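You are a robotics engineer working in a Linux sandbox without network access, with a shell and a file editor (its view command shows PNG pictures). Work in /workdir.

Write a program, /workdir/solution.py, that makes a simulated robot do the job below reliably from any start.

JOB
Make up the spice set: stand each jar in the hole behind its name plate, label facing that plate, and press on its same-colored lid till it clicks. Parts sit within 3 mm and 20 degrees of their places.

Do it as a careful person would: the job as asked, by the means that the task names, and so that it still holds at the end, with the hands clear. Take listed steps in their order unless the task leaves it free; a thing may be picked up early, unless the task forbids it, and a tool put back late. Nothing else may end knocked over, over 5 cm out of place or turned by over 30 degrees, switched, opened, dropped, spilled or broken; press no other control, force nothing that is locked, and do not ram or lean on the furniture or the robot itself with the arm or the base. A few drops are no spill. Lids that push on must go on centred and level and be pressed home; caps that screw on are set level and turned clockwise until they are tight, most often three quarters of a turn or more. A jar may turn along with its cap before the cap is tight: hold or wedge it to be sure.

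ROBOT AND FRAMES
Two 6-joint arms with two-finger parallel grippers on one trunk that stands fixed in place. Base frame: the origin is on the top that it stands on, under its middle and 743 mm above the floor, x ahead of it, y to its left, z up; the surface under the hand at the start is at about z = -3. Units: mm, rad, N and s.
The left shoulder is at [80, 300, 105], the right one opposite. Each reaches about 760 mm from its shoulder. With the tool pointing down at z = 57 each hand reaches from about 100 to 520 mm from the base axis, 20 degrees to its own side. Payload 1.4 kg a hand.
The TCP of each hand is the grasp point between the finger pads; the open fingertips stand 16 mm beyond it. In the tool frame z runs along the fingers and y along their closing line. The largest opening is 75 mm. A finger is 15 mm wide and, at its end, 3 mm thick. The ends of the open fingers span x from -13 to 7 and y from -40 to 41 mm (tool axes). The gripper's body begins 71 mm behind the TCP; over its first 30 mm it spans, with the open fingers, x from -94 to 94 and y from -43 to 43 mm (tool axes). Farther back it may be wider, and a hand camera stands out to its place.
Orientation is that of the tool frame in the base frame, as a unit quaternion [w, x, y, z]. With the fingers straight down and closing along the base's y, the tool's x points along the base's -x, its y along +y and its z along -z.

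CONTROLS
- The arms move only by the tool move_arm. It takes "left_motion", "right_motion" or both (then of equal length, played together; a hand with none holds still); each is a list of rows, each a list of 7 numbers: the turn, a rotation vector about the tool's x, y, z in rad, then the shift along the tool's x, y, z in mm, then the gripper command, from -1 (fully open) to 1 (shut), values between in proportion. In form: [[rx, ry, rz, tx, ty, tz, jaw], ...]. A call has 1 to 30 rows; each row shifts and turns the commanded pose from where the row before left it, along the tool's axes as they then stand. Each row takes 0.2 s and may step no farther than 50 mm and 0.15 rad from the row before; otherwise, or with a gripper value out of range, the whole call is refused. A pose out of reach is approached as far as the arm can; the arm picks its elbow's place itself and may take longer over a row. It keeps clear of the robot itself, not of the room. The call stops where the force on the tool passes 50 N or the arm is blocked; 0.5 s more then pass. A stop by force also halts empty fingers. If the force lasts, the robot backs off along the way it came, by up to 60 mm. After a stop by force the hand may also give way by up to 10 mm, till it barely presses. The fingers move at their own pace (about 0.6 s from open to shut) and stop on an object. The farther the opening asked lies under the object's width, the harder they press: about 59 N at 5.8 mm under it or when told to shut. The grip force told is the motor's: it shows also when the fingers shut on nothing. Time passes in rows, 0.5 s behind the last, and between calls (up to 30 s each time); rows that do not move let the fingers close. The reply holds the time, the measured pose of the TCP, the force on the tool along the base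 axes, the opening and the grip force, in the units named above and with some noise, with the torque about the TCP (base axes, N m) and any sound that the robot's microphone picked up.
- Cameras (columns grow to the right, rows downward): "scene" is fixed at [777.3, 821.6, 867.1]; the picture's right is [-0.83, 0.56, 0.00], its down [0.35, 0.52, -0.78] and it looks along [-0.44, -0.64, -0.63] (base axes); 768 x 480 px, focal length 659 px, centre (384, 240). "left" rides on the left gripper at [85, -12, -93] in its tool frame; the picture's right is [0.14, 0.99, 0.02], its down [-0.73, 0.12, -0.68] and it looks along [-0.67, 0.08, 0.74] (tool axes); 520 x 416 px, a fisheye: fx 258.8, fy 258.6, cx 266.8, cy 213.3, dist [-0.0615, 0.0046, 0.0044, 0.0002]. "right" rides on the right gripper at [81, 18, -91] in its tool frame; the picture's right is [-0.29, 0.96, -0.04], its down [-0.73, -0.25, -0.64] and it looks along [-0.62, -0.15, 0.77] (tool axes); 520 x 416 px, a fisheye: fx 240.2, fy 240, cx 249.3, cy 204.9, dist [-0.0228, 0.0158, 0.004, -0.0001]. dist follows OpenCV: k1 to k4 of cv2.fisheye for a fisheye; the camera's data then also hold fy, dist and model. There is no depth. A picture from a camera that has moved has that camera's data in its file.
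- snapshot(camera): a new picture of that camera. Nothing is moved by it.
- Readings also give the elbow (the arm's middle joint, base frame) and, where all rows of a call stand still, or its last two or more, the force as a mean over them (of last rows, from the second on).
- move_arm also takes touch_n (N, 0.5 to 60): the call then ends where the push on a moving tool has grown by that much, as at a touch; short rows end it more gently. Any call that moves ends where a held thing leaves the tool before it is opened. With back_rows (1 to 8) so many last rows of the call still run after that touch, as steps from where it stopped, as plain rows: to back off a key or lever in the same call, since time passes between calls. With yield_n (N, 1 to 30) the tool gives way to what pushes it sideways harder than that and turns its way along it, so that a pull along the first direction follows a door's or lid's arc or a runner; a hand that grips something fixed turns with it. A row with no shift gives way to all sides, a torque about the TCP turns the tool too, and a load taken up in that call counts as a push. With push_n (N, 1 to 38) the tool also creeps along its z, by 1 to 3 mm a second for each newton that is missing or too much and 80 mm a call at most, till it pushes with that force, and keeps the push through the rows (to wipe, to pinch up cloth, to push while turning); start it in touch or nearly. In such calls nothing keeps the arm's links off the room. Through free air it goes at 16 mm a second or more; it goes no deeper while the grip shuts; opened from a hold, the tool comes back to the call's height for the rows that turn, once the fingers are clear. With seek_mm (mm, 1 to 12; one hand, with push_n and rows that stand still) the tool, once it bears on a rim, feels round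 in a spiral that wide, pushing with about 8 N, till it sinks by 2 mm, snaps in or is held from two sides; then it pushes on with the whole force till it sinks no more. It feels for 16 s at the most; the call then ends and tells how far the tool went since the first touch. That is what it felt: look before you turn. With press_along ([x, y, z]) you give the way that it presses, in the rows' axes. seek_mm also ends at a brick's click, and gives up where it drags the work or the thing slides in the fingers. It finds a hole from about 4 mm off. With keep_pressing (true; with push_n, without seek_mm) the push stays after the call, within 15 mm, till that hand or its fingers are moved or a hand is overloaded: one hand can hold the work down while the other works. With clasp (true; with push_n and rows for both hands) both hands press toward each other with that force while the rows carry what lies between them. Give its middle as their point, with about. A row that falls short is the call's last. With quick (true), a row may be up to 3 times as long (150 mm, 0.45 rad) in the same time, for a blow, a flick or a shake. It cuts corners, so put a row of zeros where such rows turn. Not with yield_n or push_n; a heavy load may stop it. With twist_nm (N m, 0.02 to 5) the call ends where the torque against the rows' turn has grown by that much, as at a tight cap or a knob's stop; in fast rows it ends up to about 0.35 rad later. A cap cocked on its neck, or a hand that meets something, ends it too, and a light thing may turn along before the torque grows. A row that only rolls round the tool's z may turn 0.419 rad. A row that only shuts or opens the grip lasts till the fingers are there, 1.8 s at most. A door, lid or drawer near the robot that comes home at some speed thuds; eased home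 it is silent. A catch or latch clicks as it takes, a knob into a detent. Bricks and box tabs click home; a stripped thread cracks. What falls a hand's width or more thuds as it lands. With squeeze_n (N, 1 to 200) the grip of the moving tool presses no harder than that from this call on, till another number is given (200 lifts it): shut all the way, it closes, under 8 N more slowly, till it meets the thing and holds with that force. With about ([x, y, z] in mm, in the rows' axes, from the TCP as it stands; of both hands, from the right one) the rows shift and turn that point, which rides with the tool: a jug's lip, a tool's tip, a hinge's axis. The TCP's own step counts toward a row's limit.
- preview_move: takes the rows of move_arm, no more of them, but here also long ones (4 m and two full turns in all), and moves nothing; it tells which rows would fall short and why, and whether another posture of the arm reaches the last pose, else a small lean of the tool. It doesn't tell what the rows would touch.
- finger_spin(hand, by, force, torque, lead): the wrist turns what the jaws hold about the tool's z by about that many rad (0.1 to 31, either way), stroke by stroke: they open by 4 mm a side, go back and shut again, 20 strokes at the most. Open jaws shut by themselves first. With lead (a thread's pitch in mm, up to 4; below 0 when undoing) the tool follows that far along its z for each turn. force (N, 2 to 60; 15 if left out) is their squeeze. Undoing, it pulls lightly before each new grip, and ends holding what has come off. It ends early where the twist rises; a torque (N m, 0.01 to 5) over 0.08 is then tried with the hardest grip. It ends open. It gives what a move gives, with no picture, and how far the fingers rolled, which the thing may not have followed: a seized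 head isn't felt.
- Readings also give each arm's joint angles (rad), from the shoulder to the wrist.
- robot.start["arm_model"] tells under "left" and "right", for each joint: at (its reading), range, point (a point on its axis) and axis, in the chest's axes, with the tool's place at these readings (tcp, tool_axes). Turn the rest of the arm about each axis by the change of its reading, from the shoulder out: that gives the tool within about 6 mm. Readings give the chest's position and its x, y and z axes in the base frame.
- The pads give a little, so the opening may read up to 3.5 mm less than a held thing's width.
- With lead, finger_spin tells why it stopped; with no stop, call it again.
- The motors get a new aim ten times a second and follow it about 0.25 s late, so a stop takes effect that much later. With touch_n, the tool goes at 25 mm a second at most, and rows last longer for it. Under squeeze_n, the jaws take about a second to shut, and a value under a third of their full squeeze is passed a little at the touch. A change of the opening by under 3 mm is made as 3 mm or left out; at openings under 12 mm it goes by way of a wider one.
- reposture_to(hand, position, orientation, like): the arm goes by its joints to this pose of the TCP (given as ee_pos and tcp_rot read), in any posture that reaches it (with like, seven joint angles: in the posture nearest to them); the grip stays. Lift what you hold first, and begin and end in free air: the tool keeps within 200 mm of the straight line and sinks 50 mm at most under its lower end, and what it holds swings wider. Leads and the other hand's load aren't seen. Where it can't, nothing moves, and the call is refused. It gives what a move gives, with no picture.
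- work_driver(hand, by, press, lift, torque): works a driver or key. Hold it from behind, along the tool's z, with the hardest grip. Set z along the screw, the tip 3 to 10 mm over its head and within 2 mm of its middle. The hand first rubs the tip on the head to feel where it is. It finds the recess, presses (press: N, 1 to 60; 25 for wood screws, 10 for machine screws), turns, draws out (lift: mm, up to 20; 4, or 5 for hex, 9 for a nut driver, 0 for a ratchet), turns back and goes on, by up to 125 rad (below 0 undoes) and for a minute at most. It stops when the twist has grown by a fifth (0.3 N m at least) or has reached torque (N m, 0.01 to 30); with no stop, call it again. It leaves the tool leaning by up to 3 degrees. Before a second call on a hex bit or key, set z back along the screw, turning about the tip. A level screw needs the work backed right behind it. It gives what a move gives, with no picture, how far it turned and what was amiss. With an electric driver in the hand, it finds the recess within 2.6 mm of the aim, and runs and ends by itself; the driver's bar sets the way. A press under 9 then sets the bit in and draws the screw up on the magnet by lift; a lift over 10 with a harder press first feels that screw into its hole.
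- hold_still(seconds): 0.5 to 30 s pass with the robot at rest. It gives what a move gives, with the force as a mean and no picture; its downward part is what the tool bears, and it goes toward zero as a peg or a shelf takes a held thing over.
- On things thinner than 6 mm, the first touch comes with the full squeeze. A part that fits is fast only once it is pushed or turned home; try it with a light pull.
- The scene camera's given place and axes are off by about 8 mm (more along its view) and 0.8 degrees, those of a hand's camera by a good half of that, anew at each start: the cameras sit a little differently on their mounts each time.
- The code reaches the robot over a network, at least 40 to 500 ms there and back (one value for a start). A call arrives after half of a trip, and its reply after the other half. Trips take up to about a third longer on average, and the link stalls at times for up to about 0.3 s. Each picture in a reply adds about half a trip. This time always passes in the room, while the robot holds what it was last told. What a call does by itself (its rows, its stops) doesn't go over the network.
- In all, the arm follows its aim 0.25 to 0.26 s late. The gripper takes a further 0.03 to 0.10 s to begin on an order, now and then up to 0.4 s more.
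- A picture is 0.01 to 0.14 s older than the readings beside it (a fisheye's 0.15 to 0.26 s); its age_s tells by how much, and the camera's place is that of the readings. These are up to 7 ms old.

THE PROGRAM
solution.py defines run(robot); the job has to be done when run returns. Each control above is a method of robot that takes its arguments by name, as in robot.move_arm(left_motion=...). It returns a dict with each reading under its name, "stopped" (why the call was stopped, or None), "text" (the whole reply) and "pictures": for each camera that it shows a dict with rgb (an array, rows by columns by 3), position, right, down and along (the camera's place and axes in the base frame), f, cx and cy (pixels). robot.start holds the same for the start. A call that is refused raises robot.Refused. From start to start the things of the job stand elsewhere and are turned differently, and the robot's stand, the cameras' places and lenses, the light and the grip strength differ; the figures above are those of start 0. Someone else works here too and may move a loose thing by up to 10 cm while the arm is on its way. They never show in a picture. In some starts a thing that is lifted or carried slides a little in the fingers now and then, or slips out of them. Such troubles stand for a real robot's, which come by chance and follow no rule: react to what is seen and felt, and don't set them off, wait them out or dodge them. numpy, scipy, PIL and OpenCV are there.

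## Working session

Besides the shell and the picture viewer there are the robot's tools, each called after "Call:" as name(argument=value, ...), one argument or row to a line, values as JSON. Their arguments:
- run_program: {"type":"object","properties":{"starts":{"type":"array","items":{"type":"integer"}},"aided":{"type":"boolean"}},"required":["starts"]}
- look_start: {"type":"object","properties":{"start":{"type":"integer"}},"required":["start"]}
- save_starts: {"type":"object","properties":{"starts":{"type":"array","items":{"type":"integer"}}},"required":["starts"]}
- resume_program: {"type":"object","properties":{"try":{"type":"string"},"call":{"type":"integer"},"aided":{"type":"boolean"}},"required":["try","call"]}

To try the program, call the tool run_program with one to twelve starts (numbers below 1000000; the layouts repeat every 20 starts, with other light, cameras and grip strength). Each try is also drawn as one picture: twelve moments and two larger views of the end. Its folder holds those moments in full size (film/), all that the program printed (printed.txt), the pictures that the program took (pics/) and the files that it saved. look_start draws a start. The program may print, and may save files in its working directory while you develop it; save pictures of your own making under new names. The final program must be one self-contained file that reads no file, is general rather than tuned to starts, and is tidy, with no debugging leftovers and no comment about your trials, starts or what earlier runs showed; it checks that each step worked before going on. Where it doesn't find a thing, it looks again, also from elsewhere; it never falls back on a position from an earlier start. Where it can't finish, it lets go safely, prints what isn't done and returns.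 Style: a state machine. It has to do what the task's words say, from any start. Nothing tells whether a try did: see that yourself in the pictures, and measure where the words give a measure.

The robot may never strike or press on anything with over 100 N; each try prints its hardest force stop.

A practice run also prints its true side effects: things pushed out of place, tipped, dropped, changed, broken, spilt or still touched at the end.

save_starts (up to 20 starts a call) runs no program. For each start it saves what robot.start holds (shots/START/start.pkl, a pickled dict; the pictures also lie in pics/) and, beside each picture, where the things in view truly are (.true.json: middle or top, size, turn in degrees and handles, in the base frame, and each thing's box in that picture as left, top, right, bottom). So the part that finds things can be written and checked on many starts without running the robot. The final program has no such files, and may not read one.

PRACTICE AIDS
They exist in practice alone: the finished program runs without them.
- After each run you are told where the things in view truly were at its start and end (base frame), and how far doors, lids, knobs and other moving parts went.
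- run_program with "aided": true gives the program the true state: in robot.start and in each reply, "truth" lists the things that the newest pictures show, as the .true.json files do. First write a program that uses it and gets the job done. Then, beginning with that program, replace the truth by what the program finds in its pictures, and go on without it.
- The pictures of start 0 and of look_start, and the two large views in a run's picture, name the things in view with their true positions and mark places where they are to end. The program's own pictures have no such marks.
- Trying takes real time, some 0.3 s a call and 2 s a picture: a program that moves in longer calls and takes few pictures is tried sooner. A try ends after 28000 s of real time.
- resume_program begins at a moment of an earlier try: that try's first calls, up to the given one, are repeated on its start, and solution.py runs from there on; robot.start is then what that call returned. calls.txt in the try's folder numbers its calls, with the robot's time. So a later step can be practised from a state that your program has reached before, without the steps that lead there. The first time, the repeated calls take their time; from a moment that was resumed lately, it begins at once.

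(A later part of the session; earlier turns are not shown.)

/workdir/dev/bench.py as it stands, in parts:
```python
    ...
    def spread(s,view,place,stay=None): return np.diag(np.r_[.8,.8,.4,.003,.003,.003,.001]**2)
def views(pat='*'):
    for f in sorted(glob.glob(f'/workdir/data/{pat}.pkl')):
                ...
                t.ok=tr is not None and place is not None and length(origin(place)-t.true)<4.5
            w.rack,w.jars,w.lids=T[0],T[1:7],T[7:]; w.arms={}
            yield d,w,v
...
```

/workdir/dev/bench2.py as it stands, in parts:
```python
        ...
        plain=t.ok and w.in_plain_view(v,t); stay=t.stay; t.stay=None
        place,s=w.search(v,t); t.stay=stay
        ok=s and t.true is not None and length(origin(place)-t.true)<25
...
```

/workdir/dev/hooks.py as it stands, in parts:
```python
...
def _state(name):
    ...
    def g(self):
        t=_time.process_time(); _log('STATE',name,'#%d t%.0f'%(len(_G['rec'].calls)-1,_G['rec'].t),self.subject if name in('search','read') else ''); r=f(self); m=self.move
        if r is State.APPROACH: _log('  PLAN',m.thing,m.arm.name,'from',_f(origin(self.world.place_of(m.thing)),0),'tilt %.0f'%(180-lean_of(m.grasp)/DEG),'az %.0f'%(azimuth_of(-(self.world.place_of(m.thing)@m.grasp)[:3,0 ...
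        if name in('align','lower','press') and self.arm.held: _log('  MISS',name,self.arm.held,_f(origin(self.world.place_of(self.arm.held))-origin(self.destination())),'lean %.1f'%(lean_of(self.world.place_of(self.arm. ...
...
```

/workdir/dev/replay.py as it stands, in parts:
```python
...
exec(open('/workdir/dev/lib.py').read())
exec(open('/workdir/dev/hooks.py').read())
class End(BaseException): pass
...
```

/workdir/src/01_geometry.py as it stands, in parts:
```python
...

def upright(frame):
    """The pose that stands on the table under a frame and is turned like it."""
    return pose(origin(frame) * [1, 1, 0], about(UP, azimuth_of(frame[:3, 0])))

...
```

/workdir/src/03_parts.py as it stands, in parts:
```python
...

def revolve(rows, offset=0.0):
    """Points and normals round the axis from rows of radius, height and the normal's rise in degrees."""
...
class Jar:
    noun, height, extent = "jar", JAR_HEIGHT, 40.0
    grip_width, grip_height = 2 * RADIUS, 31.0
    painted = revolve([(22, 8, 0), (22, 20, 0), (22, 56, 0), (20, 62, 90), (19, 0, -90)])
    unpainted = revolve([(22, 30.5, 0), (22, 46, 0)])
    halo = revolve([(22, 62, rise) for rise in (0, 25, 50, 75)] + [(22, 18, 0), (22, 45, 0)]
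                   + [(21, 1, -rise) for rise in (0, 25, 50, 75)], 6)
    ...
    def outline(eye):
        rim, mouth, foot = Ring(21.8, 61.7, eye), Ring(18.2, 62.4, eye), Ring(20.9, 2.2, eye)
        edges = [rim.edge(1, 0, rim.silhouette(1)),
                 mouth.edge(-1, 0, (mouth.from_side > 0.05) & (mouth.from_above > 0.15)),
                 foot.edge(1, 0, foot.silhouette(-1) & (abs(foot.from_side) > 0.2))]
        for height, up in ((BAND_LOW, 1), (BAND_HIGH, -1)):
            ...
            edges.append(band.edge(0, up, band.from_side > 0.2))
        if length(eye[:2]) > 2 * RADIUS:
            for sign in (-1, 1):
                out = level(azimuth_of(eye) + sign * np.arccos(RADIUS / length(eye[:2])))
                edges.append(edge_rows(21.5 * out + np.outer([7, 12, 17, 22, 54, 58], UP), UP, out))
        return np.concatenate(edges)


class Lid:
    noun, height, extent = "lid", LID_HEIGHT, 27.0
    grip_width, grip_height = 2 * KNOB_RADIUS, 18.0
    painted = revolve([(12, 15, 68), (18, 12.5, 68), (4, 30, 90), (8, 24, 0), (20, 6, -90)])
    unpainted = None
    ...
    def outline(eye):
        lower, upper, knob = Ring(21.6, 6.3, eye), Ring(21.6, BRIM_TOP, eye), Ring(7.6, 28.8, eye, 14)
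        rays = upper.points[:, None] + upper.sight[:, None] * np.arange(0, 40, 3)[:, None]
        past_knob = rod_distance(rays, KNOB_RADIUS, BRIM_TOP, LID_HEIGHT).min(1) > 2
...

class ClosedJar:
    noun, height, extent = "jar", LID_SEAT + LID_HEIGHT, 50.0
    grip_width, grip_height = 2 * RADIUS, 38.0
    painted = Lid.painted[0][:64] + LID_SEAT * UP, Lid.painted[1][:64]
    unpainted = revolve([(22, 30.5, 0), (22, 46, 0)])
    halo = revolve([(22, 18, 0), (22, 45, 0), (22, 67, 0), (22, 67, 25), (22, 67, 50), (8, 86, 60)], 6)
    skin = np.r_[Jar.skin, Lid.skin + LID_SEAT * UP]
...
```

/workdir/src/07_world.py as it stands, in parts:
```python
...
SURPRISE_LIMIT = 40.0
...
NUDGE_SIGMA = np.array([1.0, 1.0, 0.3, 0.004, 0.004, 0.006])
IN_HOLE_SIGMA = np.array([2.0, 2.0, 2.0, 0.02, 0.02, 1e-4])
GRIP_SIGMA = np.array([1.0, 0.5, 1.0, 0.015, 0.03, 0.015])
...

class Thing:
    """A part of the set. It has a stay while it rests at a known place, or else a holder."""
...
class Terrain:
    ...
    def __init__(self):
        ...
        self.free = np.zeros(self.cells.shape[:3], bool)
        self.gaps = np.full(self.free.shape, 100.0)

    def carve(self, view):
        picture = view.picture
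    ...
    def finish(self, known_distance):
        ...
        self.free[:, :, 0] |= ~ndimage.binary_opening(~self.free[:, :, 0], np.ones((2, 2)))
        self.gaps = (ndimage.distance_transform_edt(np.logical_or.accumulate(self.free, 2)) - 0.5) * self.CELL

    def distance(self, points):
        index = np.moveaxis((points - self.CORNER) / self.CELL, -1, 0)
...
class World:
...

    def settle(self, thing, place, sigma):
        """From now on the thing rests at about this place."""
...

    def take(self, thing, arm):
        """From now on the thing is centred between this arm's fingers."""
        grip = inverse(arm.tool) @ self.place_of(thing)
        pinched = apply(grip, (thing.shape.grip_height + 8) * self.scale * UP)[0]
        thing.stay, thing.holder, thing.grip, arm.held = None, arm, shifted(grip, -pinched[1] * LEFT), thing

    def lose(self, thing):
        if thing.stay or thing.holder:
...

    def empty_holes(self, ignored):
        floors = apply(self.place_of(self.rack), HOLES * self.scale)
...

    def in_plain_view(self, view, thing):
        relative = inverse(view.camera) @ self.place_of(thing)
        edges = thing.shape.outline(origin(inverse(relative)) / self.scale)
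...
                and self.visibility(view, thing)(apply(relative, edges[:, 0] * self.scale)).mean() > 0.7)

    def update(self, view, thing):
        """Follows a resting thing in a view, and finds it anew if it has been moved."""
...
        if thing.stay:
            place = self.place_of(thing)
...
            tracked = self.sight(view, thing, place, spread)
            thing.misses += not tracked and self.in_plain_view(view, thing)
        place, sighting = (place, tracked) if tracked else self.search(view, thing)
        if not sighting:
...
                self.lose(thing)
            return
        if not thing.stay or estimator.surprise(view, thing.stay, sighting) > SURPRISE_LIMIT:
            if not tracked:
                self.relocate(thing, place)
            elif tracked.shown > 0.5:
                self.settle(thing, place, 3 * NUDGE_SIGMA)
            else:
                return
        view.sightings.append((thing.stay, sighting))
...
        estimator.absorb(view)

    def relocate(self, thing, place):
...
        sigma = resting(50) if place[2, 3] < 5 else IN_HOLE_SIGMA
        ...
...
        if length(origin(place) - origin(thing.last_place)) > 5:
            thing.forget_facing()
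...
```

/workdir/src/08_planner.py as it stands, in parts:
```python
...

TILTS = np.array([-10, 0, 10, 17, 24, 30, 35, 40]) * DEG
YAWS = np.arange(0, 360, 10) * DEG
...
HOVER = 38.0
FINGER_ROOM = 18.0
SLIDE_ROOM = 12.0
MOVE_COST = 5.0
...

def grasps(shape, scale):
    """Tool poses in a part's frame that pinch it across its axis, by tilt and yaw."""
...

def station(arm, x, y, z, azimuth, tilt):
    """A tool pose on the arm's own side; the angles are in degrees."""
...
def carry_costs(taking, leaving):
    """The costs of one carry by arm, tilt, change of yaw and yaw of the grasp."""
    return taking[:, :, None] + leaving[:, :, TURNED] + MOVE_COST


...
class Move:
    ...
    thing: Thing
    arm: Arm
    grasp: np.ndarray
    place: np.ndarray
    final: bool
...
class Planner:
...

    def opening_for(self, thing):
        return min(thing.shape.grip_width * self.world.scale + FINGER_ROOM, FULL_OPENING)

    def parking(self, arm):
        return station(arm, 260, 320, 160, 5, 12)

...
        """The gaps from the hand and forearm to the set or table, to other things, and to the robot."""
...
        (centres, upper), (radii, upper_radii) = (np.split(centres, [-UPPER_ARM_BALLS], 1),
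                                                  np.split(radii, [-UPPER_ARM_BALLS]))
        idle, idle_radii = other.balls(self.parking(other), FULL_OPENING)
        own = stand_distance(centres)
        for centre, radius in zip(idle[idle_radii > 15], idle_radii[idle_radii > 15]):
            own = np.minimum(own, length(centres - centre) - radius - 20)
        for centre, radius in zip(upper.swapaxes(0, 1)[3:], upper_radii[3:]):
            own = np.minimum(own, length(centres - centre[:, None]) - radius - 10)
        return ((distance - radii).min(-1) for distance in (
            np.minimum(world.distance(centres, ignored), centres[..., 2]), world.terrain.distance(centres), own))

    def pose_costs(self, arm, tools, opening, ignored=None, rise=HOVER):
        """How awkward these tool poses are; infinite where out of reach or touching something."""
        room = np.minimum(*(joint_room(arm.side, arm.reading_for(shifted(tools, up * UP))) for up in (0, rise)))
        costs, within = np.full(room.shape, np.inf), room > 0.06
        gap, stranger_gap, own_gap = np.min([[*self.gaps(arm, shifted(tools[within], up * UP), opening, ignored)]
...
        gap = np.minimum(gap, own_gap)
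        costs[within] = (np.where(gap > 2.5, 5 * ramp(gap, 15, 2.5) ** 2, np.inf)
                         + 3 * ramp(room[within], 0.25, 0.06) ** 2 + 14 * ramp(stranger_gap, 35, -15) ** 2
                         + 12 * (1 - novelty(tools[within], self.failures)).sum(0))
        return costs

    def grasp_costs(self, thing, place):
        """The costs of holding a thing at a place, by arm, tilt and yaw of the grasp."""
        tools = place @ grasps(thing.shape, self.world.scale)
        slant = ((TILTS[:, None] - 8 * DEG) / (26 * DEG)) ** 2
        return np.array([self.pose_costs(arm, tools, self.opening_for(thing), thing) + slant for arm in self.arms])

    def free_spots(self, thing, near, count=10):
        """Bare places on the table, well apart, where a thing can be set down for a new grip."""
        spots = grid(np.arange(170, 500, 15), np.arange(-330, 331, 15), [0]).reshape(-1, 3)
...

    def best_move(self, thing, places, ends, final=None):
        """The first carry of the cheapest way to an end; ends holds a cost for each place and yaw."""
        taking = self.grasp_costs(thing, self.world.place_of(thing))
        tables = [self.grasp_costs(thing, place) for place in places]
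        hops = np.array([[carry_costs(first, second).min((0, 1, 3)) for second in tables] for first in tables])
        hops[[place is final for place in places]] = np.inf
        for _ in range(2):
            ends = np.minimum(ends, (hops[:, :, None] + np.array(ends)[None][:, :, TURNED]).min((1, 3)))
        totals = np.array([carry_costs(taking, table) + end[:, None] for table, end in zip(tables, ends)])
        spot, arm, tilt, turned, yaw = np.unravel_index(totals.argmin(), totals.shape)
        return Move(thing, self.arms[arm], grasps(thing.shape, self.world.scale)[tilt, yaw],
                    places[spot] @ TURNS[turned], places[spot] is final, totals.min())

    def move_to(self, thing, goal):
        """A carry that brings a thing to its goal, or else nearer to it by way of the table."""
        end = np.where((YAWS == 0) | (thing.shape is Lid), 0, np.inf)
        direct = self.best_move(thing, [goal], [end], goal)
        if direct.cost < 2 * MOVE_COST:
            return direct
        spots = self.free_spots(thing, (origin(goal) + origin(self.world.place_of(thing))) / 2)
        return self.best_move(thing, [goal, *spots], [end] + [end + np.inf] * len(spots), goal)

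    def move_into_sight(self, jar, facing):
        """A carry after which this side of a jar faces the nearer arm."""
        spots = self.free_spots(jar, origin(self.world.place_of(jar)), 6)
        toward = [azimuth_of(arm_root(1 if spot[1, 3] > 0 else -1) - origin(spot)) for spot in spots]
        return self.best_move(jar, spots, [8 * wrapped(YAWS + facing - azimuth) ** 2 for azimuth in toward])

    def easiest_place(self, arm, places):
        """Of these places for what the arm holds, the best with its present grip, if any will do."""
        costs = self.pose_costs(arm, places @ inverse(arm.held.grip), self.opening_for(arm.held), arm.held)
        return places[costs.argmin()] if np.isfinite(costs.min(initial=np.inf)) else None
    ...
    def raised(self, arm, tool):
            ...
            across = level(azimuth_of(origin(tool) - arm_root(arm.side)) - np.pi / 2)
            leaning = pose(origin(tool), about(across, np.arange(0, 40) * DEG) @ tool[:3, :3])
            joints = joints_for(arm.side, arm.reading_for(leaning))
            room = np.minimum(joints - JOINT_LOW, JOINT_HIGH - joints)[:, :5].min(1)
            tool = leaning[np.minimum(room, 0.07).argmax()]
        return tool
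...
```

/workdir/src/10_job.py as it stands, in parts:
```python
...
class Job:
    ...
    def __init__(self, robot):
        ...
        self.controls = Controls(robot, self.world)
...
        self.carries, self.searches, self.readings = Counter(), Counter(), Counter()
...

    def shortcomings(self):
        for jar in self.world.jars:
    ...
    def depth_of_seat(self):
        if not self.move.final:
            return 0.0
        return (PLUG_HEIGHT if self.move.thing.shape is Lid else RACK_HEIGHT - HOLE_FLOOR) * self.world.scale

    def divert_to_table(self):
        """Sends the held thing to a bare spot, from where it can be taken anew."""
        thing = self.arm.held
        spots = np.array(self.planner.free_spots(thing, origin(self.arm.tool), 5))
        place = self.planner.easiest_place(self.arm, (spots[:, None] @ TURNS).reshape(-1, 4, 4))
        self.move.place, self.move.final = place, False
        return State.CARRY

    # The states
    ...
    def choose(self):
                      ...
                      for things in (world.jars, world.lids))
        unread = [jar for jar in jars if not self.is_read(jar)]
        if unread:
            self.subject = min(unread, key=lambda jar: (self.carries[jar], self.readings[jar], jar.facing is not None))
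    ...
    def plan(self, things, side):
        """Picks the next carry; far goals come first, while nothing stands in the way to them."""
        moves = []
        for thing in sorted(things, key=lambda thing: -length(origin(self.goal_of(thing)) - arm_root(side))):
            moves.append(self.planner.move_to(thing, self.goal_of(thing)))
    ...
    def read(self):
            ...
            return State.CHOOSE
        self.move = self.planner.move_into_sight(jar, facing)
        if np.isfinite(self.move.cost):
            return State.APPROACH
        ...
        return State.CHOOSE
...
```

```bash
cd /workdir && python3 - <<'EOF'
exec(open('dev/sub.py').read())
# ---- parts
sub('03','''    grip_width, grip_height = 2 * RADIUS, 31.0
    painted = revolve([(22, 8, 0), (22, 20, 0), (22, 56, 0), (20, 62, 90), (19, 0, -90)])
    unpainted = revolve([(22, 30.5, 0), (22, 46, 0)])
''','''    grip_width, grip_height, waist = 2 * RADIUS, 31.0, 34.0
    safe_lean, lying_lean = 14 * DEG, 90 * DEG
    painted = revolve([(22, 8, 0), (22, 20, 0), (22, 56, 0), (20, 62, 90)])
    unpainted = revolve([(22, 30.5, 0), (22, 46, 0)])
''')
sub('03','''        edges = [rim.edge(1, 0, rim.silhouette(1)),''','''        edges = [rim.edge(1, 1, rim.silhouette(1)),''')
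sub('03','foot.edge(1, 0, foot.silhouette(-1) & (abs(foot.from_side) > 0.2))]','foot.edge(0, -1, foot.from_side > 0.2)]')
sub('03','''        if length(eye[:2]) > 2 * RADIUS:
            for sign in (-1, 1):
                out = level(azimuth_of(eye) + sign * np.arccos(RADIUS / length(eye[:2])))
                edges.append(edge_rows(21.5 * out + np.outer([7, 12, 17, 22, 54, 58], UP), UP, out))
        return np.concatenate(edges)
''','''        return np.concatenate(edges + flanks(21.5, [7, 12, 17, 22, 54, 58], eye))
''')
sub('03','''def revolve(rows''','''def flanks(radius, heights, eye):
    """The two straight sides of a cylinder's outline."""
    if length(eye[:2]) < 2 * RADIUS:
        return []
    outs = level(azimuth_of(eye) + np.array([-1, 1]) * np.arccos(radius / length(eye[:2])))
    return [edge_rows(radius * out + np.outer(heights, UP), UP, out) for out in outs]


def revolve(rows''')
sub('03','''    grip_width, grip_height = 2 * KNOB_RADIUS, 18.0
''','''    grip_width, grip_height, waist = 2 * KNOB_RADIUS, 18.0, 9.0
    safe_lean, lying_lean = 45 * DEG, 126 * DEG
''')
cut('03','''        rays = upper.points[:, None]''','class ClosedJar','''        brim = np.r_[lower.edge(1, -1, lower.silhouette(-1)), upper.edge(1, 0.4, upper.silhouette(1, 0.4))]
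        knob = np.concatenate([top.edge(1, 1, top.silhouette(1))] + flanks(7.7, [19, 22, 25], eye))
        return np.r_[clear_of(clear_of(brim, eye, KNOB_RADIUS, BRIM_TOP, LID_HEIGHT), eye, 15, 0, PLUG_HEIGHT - 2, 0),
                     clear_of(knob, eye, RADIUS, PLUG_HEIGHT, BRIM_TOP + 1)]


''')
sub('03','lower, upper, knob = Ring','lower, upper, top = Ring')
sub('03','''def revolve(rows''','''def clear_of(edges, eye, radius, low, high, behind=45):
    """Those edges that have no part of this cylinder before them or this far behind them."""
    rays = edges[:, :1] + unit(eye - edges[:, :1]) * np.arange(-behind, 45, 2)[:, None]
    return edges[rod_distance(rays, radius, low, high).min(1) > 1.5]


def revolve(rows''')
sub('03','''    grip_width, grip_height = 2 * RADIUS, 38.0
    painted = Lid''','''    painted = Lid''')
sub('03','''class ClosedJar:
    noun, height, extent = "jar", LID_SEAT + LID_HEIGHT, 50.0''','''class ClosedJar(Jar):
    height, extent = LID_SEAT + LID_HEIGHT, 50.0''')
sub('03','''Lid.painted[1][:64]
    unpainted = revolve([(22, 30.5, 0), (22, 46, 0)])
''','''Lid.painted[1][:64]
''')
sub('01','''def upright(frame):''','''def leaning(azimuth, lean):
    """Axes whose z leans toward this azimuth."""
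    return about(UP, azimuth) @ about(LEFT, lean)


def upright(frame):''')
sub('01','about(UP, azimuth_of(frame[:3, 0])))','about(UP, azimuth_of(frame[:3, 0] + np.cross(frame[:3, 1], UP))))')
# ---- world
cut('07','    def empty_holes','    def in_plain_view','''    def tumbled_candidates(self, view, thing):
        """The likeliest poses of a jar or lid that lies any way up, found by climbing from random ones."""
        picture, to_camera, random = view.picture, inverse(view.camera), np.random.default_rng(0)
        layer = self.layer_of(view, thing) * picture.clear
        to_foot = pose(-0.4 * thing.shape.height * self.scale * UP)
        middles = grid(np.arange(*TABLE_X, 6), np.arange(*TABLE_Y, 6), [20, 52, 84, 112]).reshape(-1, 3)
        middles = middles[length(middles - origin(view.camera)) < 0.75 * picture.range]
        pixels = picture.pixels(apply(to_camera, middles[:, None] + grid(*[[-12, 0, 12]] * 3).reshape(-1, 3)))
        middles = middles[(picture.lookup(layer, pixels).mean(-1) > 0.25) & (self.terrain.distance(middles) > -10)
                          & (abs(self.clearance(middles, thing) - 20) < 14)]
        if not len(middles):
            return []

        def scores(poses):
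            flat = to_camera @ poses.reshape(-1, 4, 4) @ to_foot
            return paint_scores(picture, thing.shape, layer, flat, self.scale).reshape(poses.shape[:-2])

        poses = pose(random.choice(middles, 5000), Rotation.from_quat(random.normal(size=(5000, 4))).as_matrix())
        for count, spread in ((60, 6.0), (40, 4.0), (30, 2.5), (20, 1.5)):
            poses = poses[np.argsort(-scores(poses))[:count]]
            nudges = np.r_[np.zeros((1, 6)), random.normal(0, spread, (30, 6)) * [1, 1, 1, 0.05, 0.05, 0]]
            trials = poses[:, None] @ step(nudges)
            poses = trials[np.arange(count), scores(trials).argmax(1)]
        return list(poses @ to_foot)

    def empty_holes(self, ignored):
        floors = apply(self.place_of(self.rack), HOLES * self.scale)
        return list(pose(floors[self.distance(floors + 40 * UP, ignored) > 0]))

    def search(self, view, thing):
        """Looks for a thing anywhere in a view; returns its sighting, its place and that place's sigma."""
        missing = not thing.stay or thing.misses
        if thing is self.rack:
            guesses = [(place, RACK_SIGMA) for place in rack_candidates(view.picture, view.camera, self.scale)]
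        else:
            heading = pose(axes=upright(self.place_of(thing) if thing.stay else thing.last_place)[:3, :3])
            guesses = [(place @ heading, STANDING_SIGMA) for place in self.table_candidates(view, thing)]
            if missing and self.rack.stay and thing.shape is not Lid:
                guesses += [(place @ heading, IN_HOLE_SIGMA) for place in self.empty_holes(thing)]
            if missing and self.terrain.mapped and np.isfinite(view.picture.range):
                guesses += [(place, TUMBLED_SIGMA) for place in self.tumbled_candidates(view, thing)]
        best, least = (None, None, None), FAIR_MERIT if missing else HIGH_MERIT
        for guess, sigma in guesses:
            near = np.r_[np.minimum(sigma, [5, 5, 5, 0.2, 0.2, 0.05]), 0]
            sighting = self.sight(view, thing, guess, self.estimator.spread(view, guess) + np.diag(near ** 2))
            if not sighting or sighting.shown < 0.5:
                continue
            place = view.camera @ sighting.relative
            merit = sighting.matched + (sighting.painted - sighting.spilt * (sigma is not IN_HOLE_SIGMA)) / 2
            if sigma is TUMBLED_SIGMA:
                footing = self.clearance(apply(place, thing.shape.skin * self.scale), thing).min()
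                merit -= 0.15 + 0.03 * max(abs(footing) - 4, 0)
            else:
                place = shifted(upright(place), guess[2, 3] * UP)
            if merit > least:
                best, least = (sighting, place, sigma), merit
        return best

''')
sub('07','''    def settle(self''','''    def clearance(self, points, ignored=None):
        """From these points to the table or the nearest resting part."""
        return np.minimum(self.distance(points, ignored), points[..., 2])

    def settle(self''')
cut('07','IN_HOLE_SIGMA =','class Thing','''RACK_SIGMA = np.array([50.0, 50.0, 0.15, 0.002, 0.002, 0.2])
STANDING_SIGMA = np.array([50.0, 50.0, 0.15, 0.002, 0.002, 1e-4])
SET_DOWN_SIGMA = np.array([3.0, 3.0, 0.15, 0.002, 0.002, 1e-4])
IN_HOLE_SIGMA = np.array([2.0, 2.0, 2.0, 0.02, 0.02, 1e-4])
TUMBLED_SIGMA = np.array([10.0, 10.0, 10.0, 0.3, 0.3, 1e-4])
GRIP_SIGMA = np.array([1.0, 0.5, 1.0, 0.015, 0.03, 0.015])
SLIDE_SIGMA = np.array([4.0, 0.6, 4.0, 0.03, 0.15, 0.03])


''')
sub('07','NOWHERE = pose()\n','NOWHERE = pose()\n# How far a part may be from a guess at its pose: shifts and turns in its own axes.\n')
cut('07','    def update(self','        if length(origin(place) - origin(thing.last_place))','''    def update(self, view, thing):
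        """Follows a resting thing in a view, and finds it anew if it has been moved."""
        estimator, place, tracked = self.estimator, None, None
        if thing.stay:
            place = self.place_of(thing)
            spread = estimator.spread(view, place, thing.stay) + np.diag(np.r_[NUDGE_SIGMA, 0] ** 2)
            tracked = self.sight(view, thing, place, spread)
            thing.misses += not tracked and self.in_plain_view(view, thing)
        sighting, place, sigma = (tracked, place, 3 * NUDGE_SIGMA) if tracked else self.search(view, thing)
        if not sighting:
            if thing.misses > min(thing.hits, 2):
                self.lose(thing)
            return
        if not thing.stay or estimator.surprise(view, thing.stay, sighting) > SURPRISE_LIMIT:
            if sighting.shown < 0.5:
                return
            (self.settle if tracked else self.relocate)(thing, place, sigma)
        view.sightings.append((thing.stay, sighting))
        thing.seen_in, thing.hits, thing.misses = view, thing.hits + 1, 0
        estimator.absorb(view)

    def relocate(self, thing, place, sigma):
        """The thing has turned up at this place; the rack takes its jars along."""
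        self.settle(thing, place, sigma)
        thing.hits = 0
''')
sub('07','''        return (view.picture.resolution(relative) > 0.6
''','''        return (length(origin(relative)) < HAND_CAMERA_RANGE
''')
cut('07','    def take(self','    def lose(self','''    def take(self, thing, arm):
        """From now on the thing is in this arm's fingers, its axis midway between the pads."""
        grip = pose(-PINCH) @ inverse(arm.tool) @ self.place_of(thing)
        grip = pose(PINCH, rotation(np.cross(grip[:3, 2], grip[:3, 2] * [1, 0, 1]))) @ grip
        thing.stay, thing.holder, thing.grip, arm.held = None, arm, shifted(grip, -grip[1, 3] * LEFT), thing

''')
sub('07','''        self.gaps = np.full(self.free.shape, 100.0)
''','''        self.gaps = np.full(self.free.shape, 100.0)
        self.mapped = False
''')
sub('07','''2)) - 0.5) * self.CELL
''','''2)) - 0.5) * self.CELL
        self.mapped = True
''')
# ---- planner
sub('08','TILTS = np.array([-10, 0, 10, 17, 24, 30, 35, 40]) * DEG','TILTS = np.array([-18, -10, 0, 10, 17, 24, 30, 35, 40]) * DEG')
sub('08','FINGER_ROOM = 18.0\n','FINGER_ROOM, TIGHT_ROOM = 18.0, 8.0\n')
cut('08','def grasps(shape','def station','''class Hold:
    """A way to pinch a part across its axis, with the tool's poses in its frame by tilt and yaw."""

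    def __init__(self, width, room, tilts, heights):
        self.width, self.opening = width, width + room
        self.grasps = pose(np.reshape(heights, (-1, 1, 1)) * UP, tool_axes(YAWS, tilts[:, None])) @ pose(-PINCH)


def holds(shape, scale):
    """The ways to hold a part, best first: from its top, the same in a tight spot, from any side."""
    heights = shape.grip_height * scale + 6 * np.cos(TILTS) + 7 * abs(np.sin(TILTS))
    return [Hold(shape.grip_width * scale, FINGER_ROOM, TILTS, heights),
            Hold(shape.grip_width * scale, TIGHT_ROOM, TILTS, heights + 0.1 * shape.height),
            Hold(2 * RADIUS * scale, FINGER_ROOM, YAWS, shape.waist * scale)]


''')
sub('08','''    arm: Arm
    grasp''','''    arm: Arm
    hold: Hold
    grasp''')
sub('08','''    def opening_for(self, thing):
        return min(thing.shape.grip_width * self.world.scale + FINGER_ROOM, FULL_OPENING)

''','')
cut('08','    def gaps(self','    def free_spots','''    def gaps(self, arm, tools, opening, ignored=None):
        """The gaps from the hand and forearm to what is known, to other things, and to its own upper arm."""
        world, other = self.world, self.other(arm)
        centres, radii = arm.balls(tools, opening)
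        upper = zip(centres.swapaxes(0, 1)[-5:], radii[-5:])
        centres, radii = centres[:, :-UPPER_ARM_BALLS], radii[:-UPPER_ARM_BALLS]
        known = np.minimum(world.clearance(centres, ignored), stand_distance(centres))
        for centre, radius in zip(*other.balls(self.parking(other), FULL_OPENING)):
            if radius > 15:
                known = np.minimum(known, length(centres - centre) - radius - 20)
        own = np.min([length(centres - centre[:, None]) - radius for centre, radius in upper], 0)
        return np.min(np.array([known, world.terrain.distance(centres), own]) - radii, -1)

    def pose_costs(self, arm, tools, opening, ignored=None, rise=HOVER):
        """How awkward these tool poses are; infinite where out of reach or touching something."""
        costs = np.full(tools.shape[:-2], np.inf)
        within = (tools[..., 2, 2] < -0.55) & (abs(tools[..., 2, 1]) < 0.3)
        room = np.min([joint_room(arm.side, arm.reading_for(shifted(tools[within], up * UP))) for up in (0, rise)], 0)
        within[within] = room > 0.06
        tools, room = tools[within], room[room > 0.06]
        gap, stranger_gap, own_gap = np.min([self.gaps(arm, shifted(tools, up * UP), opening, ignored)
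                                             for up in {0, rise, 2.5 * rise}], 0)
        costs[within] = (np.where((gap > 2.5) & (own_gap > 0), 5 * ramp(gap, 15, 2.5) ** 2, np.inf)
                         + 14 * ramp(stranger_gap, 35, -15) ** 2 + 9 * ramp(own_gap, 28, 0) ** 2
                         + 3 * ramp(room, 0.25, 0.06) ** 2 + 12 * (1 - novelty(tools, self.failures)).sum(0))
        return costs

    def grasp_costs(self, thing, hold, place):
        """The costs of holding a thing at a place, by arm, tilt and yaw of the grasp."""
        tools = place @ hold.grasps
        tilts = np.arctan2(-tools[..., 2, 0], -tools[..., 2, 2])
        slant = ((tilts - 8 * DEG) / (26 * DEG)) ** 2 + (tools[..., 2, 1] / 0.15) ** 2
        return np.array([self.pose_costs(arm, tools, hold.opening, thing) + slant for arm in self.arms])

''')
cut('08','    def best_move','    def move_to','''    def best_move(self, thing, places, ends, final=None):
        """The first carry of the cheapest way to an end; ends holds a cost for each place and yaw."""
        for hold in holds(thing.shape, self.world.scale):
            taking = self.grasp_costs(thing, hold, self.world.place_of(thing))
            if np.isfinite(taking).any():
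                break
        tables = [self.grasp_costs(thing, hold, place) for place in places]
        hops = np.array([[cheapest_carries(first, second) for second in tables] for first in tables])
        hops[[place is final for place in places]] = np.inf
        for _ in range(2):
            ends = np.minimum(ends, (hops[:, :, None] + np.array(ends)[None][:, :, TURNED]).min((1, 3)))
        spot = np.argmin([(cheapest_carries(taking, table) + end).min() for table, end in zip(tables, ends)])
        totals = carry_costs(taking, tables[spot]) + ends[spot][:, None]
        arm, tilt, turned, yaw = np.unravel_index(totals.argmin(), totals.shape)
        return Move(thing, self.arms[arm], hold, hold.grasps[tilt, yaw],
                    places[spot] @ TURNS[turned], places[spot] is final, totals.min())

    def move_upright(self, thing):
        """A carry toward standing a fallen thing up; from a slight lean it rights itself."""
        shape, spots = thing.shape, self.free_spots(thing, origin(self.world.place_of(thing)), 6)
        places, ends = list(spots), [0.0] * len(spots)
        for lean, end in ((shape.safe_lean, 3.0), (shape.lying_lean, np.inf)):
            for tilted in pose(axes=leaning(YAWS[::3], lean)):
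                tilted = shifted(tilted, -apply(tilted, shape.skin * self.world.scale)[:, 2].min() * UP)
                places += [spot @ tilted for spot in spots[::2]]
                ends += [end] * len(spots[::2])
        return self.best_move(thing, places, np.outer(ends, np.ones(len(YAWS))))

''')
sub('08','''    return taking[:, :, None] + leaving[:, :, TURNED] + MOVE_COST
''','''    return taking[..., None, :] + leaving[..., TURNED] + MOVE_COST


def cheapest_carries(taking, leaving):
    """The least cost of one carry for each change of yaw."""
    usable = np.isfinite(taking.min(-1) + leaving.min(-1))
    return carry_costs(taking[usable], leaving[usable]).min((0, 2), initial=np.inf)
''')
sub('08','def easiest_place(self, arm, places):','def easiest_place(self, arm, opening, places):')
sub('08','self.opening_for(arm.held), arm.held)','opening, arm.held)')
sub('08','''            leaning = pose(origin(tool), about(across, np.arange(0, 40) * DEG) @ tool[:3, :3])
            joints = joints_for(arm.side, arm.reading_for(leaning))''','''            leaned = pose(origin(tool), about(across, np.arange(0, 40) * DEG) @ tool[:3, :3])
            joints = joints_for(arm.side, arm.reading_for(leaned))''')
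sub('08','tool = leaning[np','tool = leaned[np')
# ---- job
sub('10','''        unread = [jar for jar in jars if not self.is_read(jar)]
''','''        for thing in jars + lids:
            if lean_of(world.place_of(thing)) > 12 * DEG:
                return self.begin(self.planner.move_upright(thing))
        unread = [jar for jar in jars if not self.is_read(jar)]
''')
sub('10','''        self.move = self.planner.move_into_sight(jar, facing)
        if np.isfinite(self.move.cost):
            return State.APPROACH
        self.carries[jar] += 3
        return State.CHOOSE
''','''        return self.begin(self.planner.move_into_sight(jar, facing))
''')
sub('10','''    def divert_to_table(self):
        """Sends the held thing to a bare spot, from where it can be taken anew."""
        thing = self.arm.held
        spots = np.array(self.planner.free_spots(thing, origin(self.arm.tool), 5))
        place = self.planner.easiest_place(self.arm, (spots[:, None] @ TURNS).reshape(-1, 4, 4))
        self.move.place, self.move.final = place, False
        return State.CARRY
''','''    def begin(self, move):
        self.move = move
        if np.isfinite(move.cost):
            return State.APPROACH
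        self.carries[move.thing] += 3
        return State.CHOOSE

    def divert_to_table(self):
        """Sends the held thing to a bare spot, or back to where it was, to be taken anew."""
        spots = np.reshape(self.planner.free_spots(self.arm.held, origin(self.arm.tool)), (-1, 1, 4, 4))
        place = self.planner.easiest_place(self.arm, self.move.hold.opening, (spots @ TURNS).reshape(-1, 4, 4))
        self.move.place, self.move.final = self.source if place is None else place, False
        return State.CARRY
''')
sub('10','self.arm = self.aim = self.subject = self.move = None','self.arm = self.aim = self.subject = self.move = self.source = None')
sub('10','''        moves = []
        for thing in sorted(things,''','''        moves = []
        for thing in sorted(filter(self.has_room, things),''')
sub('10','''    def shortcomings''','''    def has_room(self, thing):
        """Whether nothing has fallen into the place where a thing belongs."""
        return self.world.distance(origin(self.goal_of(thing)) + [30 * UP, 45 * UP], thing)[thing.shape is not Lid:].min() > 16

    def shortcomings''')
cut('10','    def approach(self','    def carry(self','''    def approach(self):
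        move, world = self.move, self.world
        thing, expected = move.thing, world.place_of(move.thing)
        self.carries[thing] += 1
        self.use(move.arm)
        top = apply(expected, thing.shape.skin * world.scale)[:, 2].max()
        clearing = top - apply(expected @ move.grasp, PINCH)[0, 2] + 20
        self.controls.set_opening(self.arm, move.hold.opening)
        self.travel(shifted(expected @ move.grasp, clearing * UP))
        if not self.sees(thing):
            world.lose(thing)
            return State.CHOOSE
        change = difference(expected, world.place_of(thing))
        if length(change[:3]) > 10 or length(change[3:]) > 10 * DEG:
            return State.CHOOSE
        self.controls.align(self.arm, shifted(world.place_of(thing) @ move.grasp, (clearing - 6) * UP))
        return State.GRIP

    def grip(self):
        thing, arm, world = self.move.thing, self.arm, self.world
        self.source = world.place_of(thing)
        tool = self.source @ self.move.grasp
        self.controls.advance(arm, tool, 2 * GENTLE_SHIFT)
        self.controls.align(arm, tool)
        self.controls.set_opening(arm, 0)
        if not -4.5 < arm.opening - self.move.hold.width < 2.5:
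            raise Interrupted(f"the fingers did not close on the {thing}")
        world.take(thing, arm)
        self.tries, self.searches[thing], self.inspected = 0, 0, False
        self.controls.advance(arm, shifted(arm.tool, 30 * UP), 2 * GENTLE_SHIFT)
        return State.CARRY

''')
sub('10','slant = lean_of(self.world.place_of(thing))','slant = lean_of(inverse(self.destination()) @ self.world.place_of(thing))')
sub('10','''        if not self.move.final:
            world.settle(thing, place, resting(3))
''','''        if not self.move.final:
            world.settle(thing, place, SET_DOWN_SIGMA)
            if self.move.place[2, 3] > 1:
                world.lose(thing)
''')
sub('10','self.controls.set_opening(arm, self.planner.opening_for(thing))','self.controls.set_opening(arm, self.move.hold.opening)')
sub('10','arm.opening < 0.5 * thing.shape.grip_width','arm.opening < 0.5 * self.move.hold.width')
sub('/workdir/dev/hooks.py',"""'tilt %.0f'%(180-lean_of(m.grasp)/DEG)""","""'lean %.0f>%.0f'%(lean_of(self.world.place_of(m.thing))/DEG,lean_of(m.place)/DEG),'tilt %.0f>%.0f'%tuple(np.arctan2(-T[2,0],-T[2,2])/DEG for T in(self.world.place_of(m.thing)@m.grasp,m.place@m.grasp))""")
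EOF
sed -i 's/w.arms={}/w.arms={}; w.terrain=TERR/; s/^def views/TERR=Terrain()\ndef views/' dev/bench.py; sed -i 's/place,s=w.search/s,place,_=w.search/' dev/bench2.py
cat > dev/bench3.py <<'EOF'
# tumbled things: search in each view that shows them
__name__='x'
exec(open('/workdir/dev/bench.py').read())
TERR.mapped=True; ims=[]; N=Counter()
for d,w,v in views(sys.argv[1]):
    if d['cam']=='scene': continue
    for t in w.things[1:]:
        tr=d['truth'].get(str(t))
        if t.inhand or not tr or (tr[1]<8 and t.true[2]<18) or length(tr[0]-origin(v.camera))>300: continue
        if w.visibility(v,t)(apply(inverse(v.camera),tr[0]+grid([-20,0,20],[-20,0,20],[5,15]).reshape(-1,3))).mean()<.8: continue
        stay=t.stay; t.stay=None; t0=time.process_time(); s,place,sig=w.search(v,t); dt=time.process_time()-t0
        txt=f"{d['run'][4:]}#{d['call']} {t} z{tr[0][2]:.0f} tilt {tr[1]:.0f}"; ok=False
        if s:
            t.stay=(place,None); e=apply(place,t.shape.height/2*w.scale*UP)[0]-tr[0]; dl=lean_of(place)/DEG-tr[1]; ok=length(e)<9 and abs(dl)<12
            txt+=f" err {e.round()} dl {dl:.0f} m{s.matched:.2f} p{s.painted:.2f}-{s.spilt:.2f}"
        N[t.shape.noun,t.paint=='black','ok' if ok else 'wrong' if s else 'none']+=1
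        if (not ok or len(sys.argv)>2) and len(ims)<18: print(txt,'%.1fs'%dt); ims.append(crop(w,v,pose(t.true),t,110,2))
        t.stay=stay
print(dict(N)); ims and montage(ims,6)
EOF
python3 dev/bench3.py 014_start16 all; python3 dev/bench.py | cut -c1-330 | tail -3
```

```text
start16#61 red jar z23 tilt 90 err [ 4. -2. -6.] dl 1 m0.84 p0.78-0.02 0.6s
start16#64 red jar z23 tilt 90 err [ 3.  1. -6.] dl -2 m0.97 p0.92-0.03 0.6s
start16#67 red jar z23 tilt 90 err [ 1.  0. -5.] dl -2 m0.96 p0.97-0.01 0.6s
start16#81 red jar z23 tilt 90 err [ 6. -0. -7.] dl 1 m0.90 p0.96-0.00 0.6s
start16#92 red jar z23 tilt 90 err [ 5.  3. -5.] dl 1 m1.00 p0.92-0.00 0.6s
start16#138 red jar z23 tilt 90 err [ 6.  4. -5.] dl 0 m1.00 p0.93-0.00 0.6s
{('jar', False, 'ok'): 5, ('jar', False, 'wrong'): 1}
Lid held gre 13 m.81/.93 p.72/.86 | red 12 m.85/.97 p.61/.75 | yel 14 m.72/1.00 p.67/.70 | blu 11 m.84/.90 p.73/.92 | pin 14 m.81/.93 p.81/.91 | bla 14 m.52/.78 p.71/.84
Lid table gre 128 m.64/.92 p.63/.93 | red 130 m.64/.97 p.39/.87 | yel 189 m.56/.82 p.63/.93 | blu 89 m.68/.95 p.80/.98 | pin 176 m.53/.83 p.63/.94 | bla 143 m.59/.95 p.48/.76
24 start1 #229 black lid 0.52 0.85; start8 #86 black jar 0.52 0.70; start11 #8 black jar 0.52 0.97; start7 #190 black jar 0.72 0.22; start14 #144 pink lid 0.53 0.90; start8 #87 black jar 0.53 0.70; start16 #267 pink lid 0.53 0.85; start6 #172 black jar 0.92 0.24; start7 #142 black jar 0.76 0.24; start7 #183 black jar 0.73 0.24; 
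```

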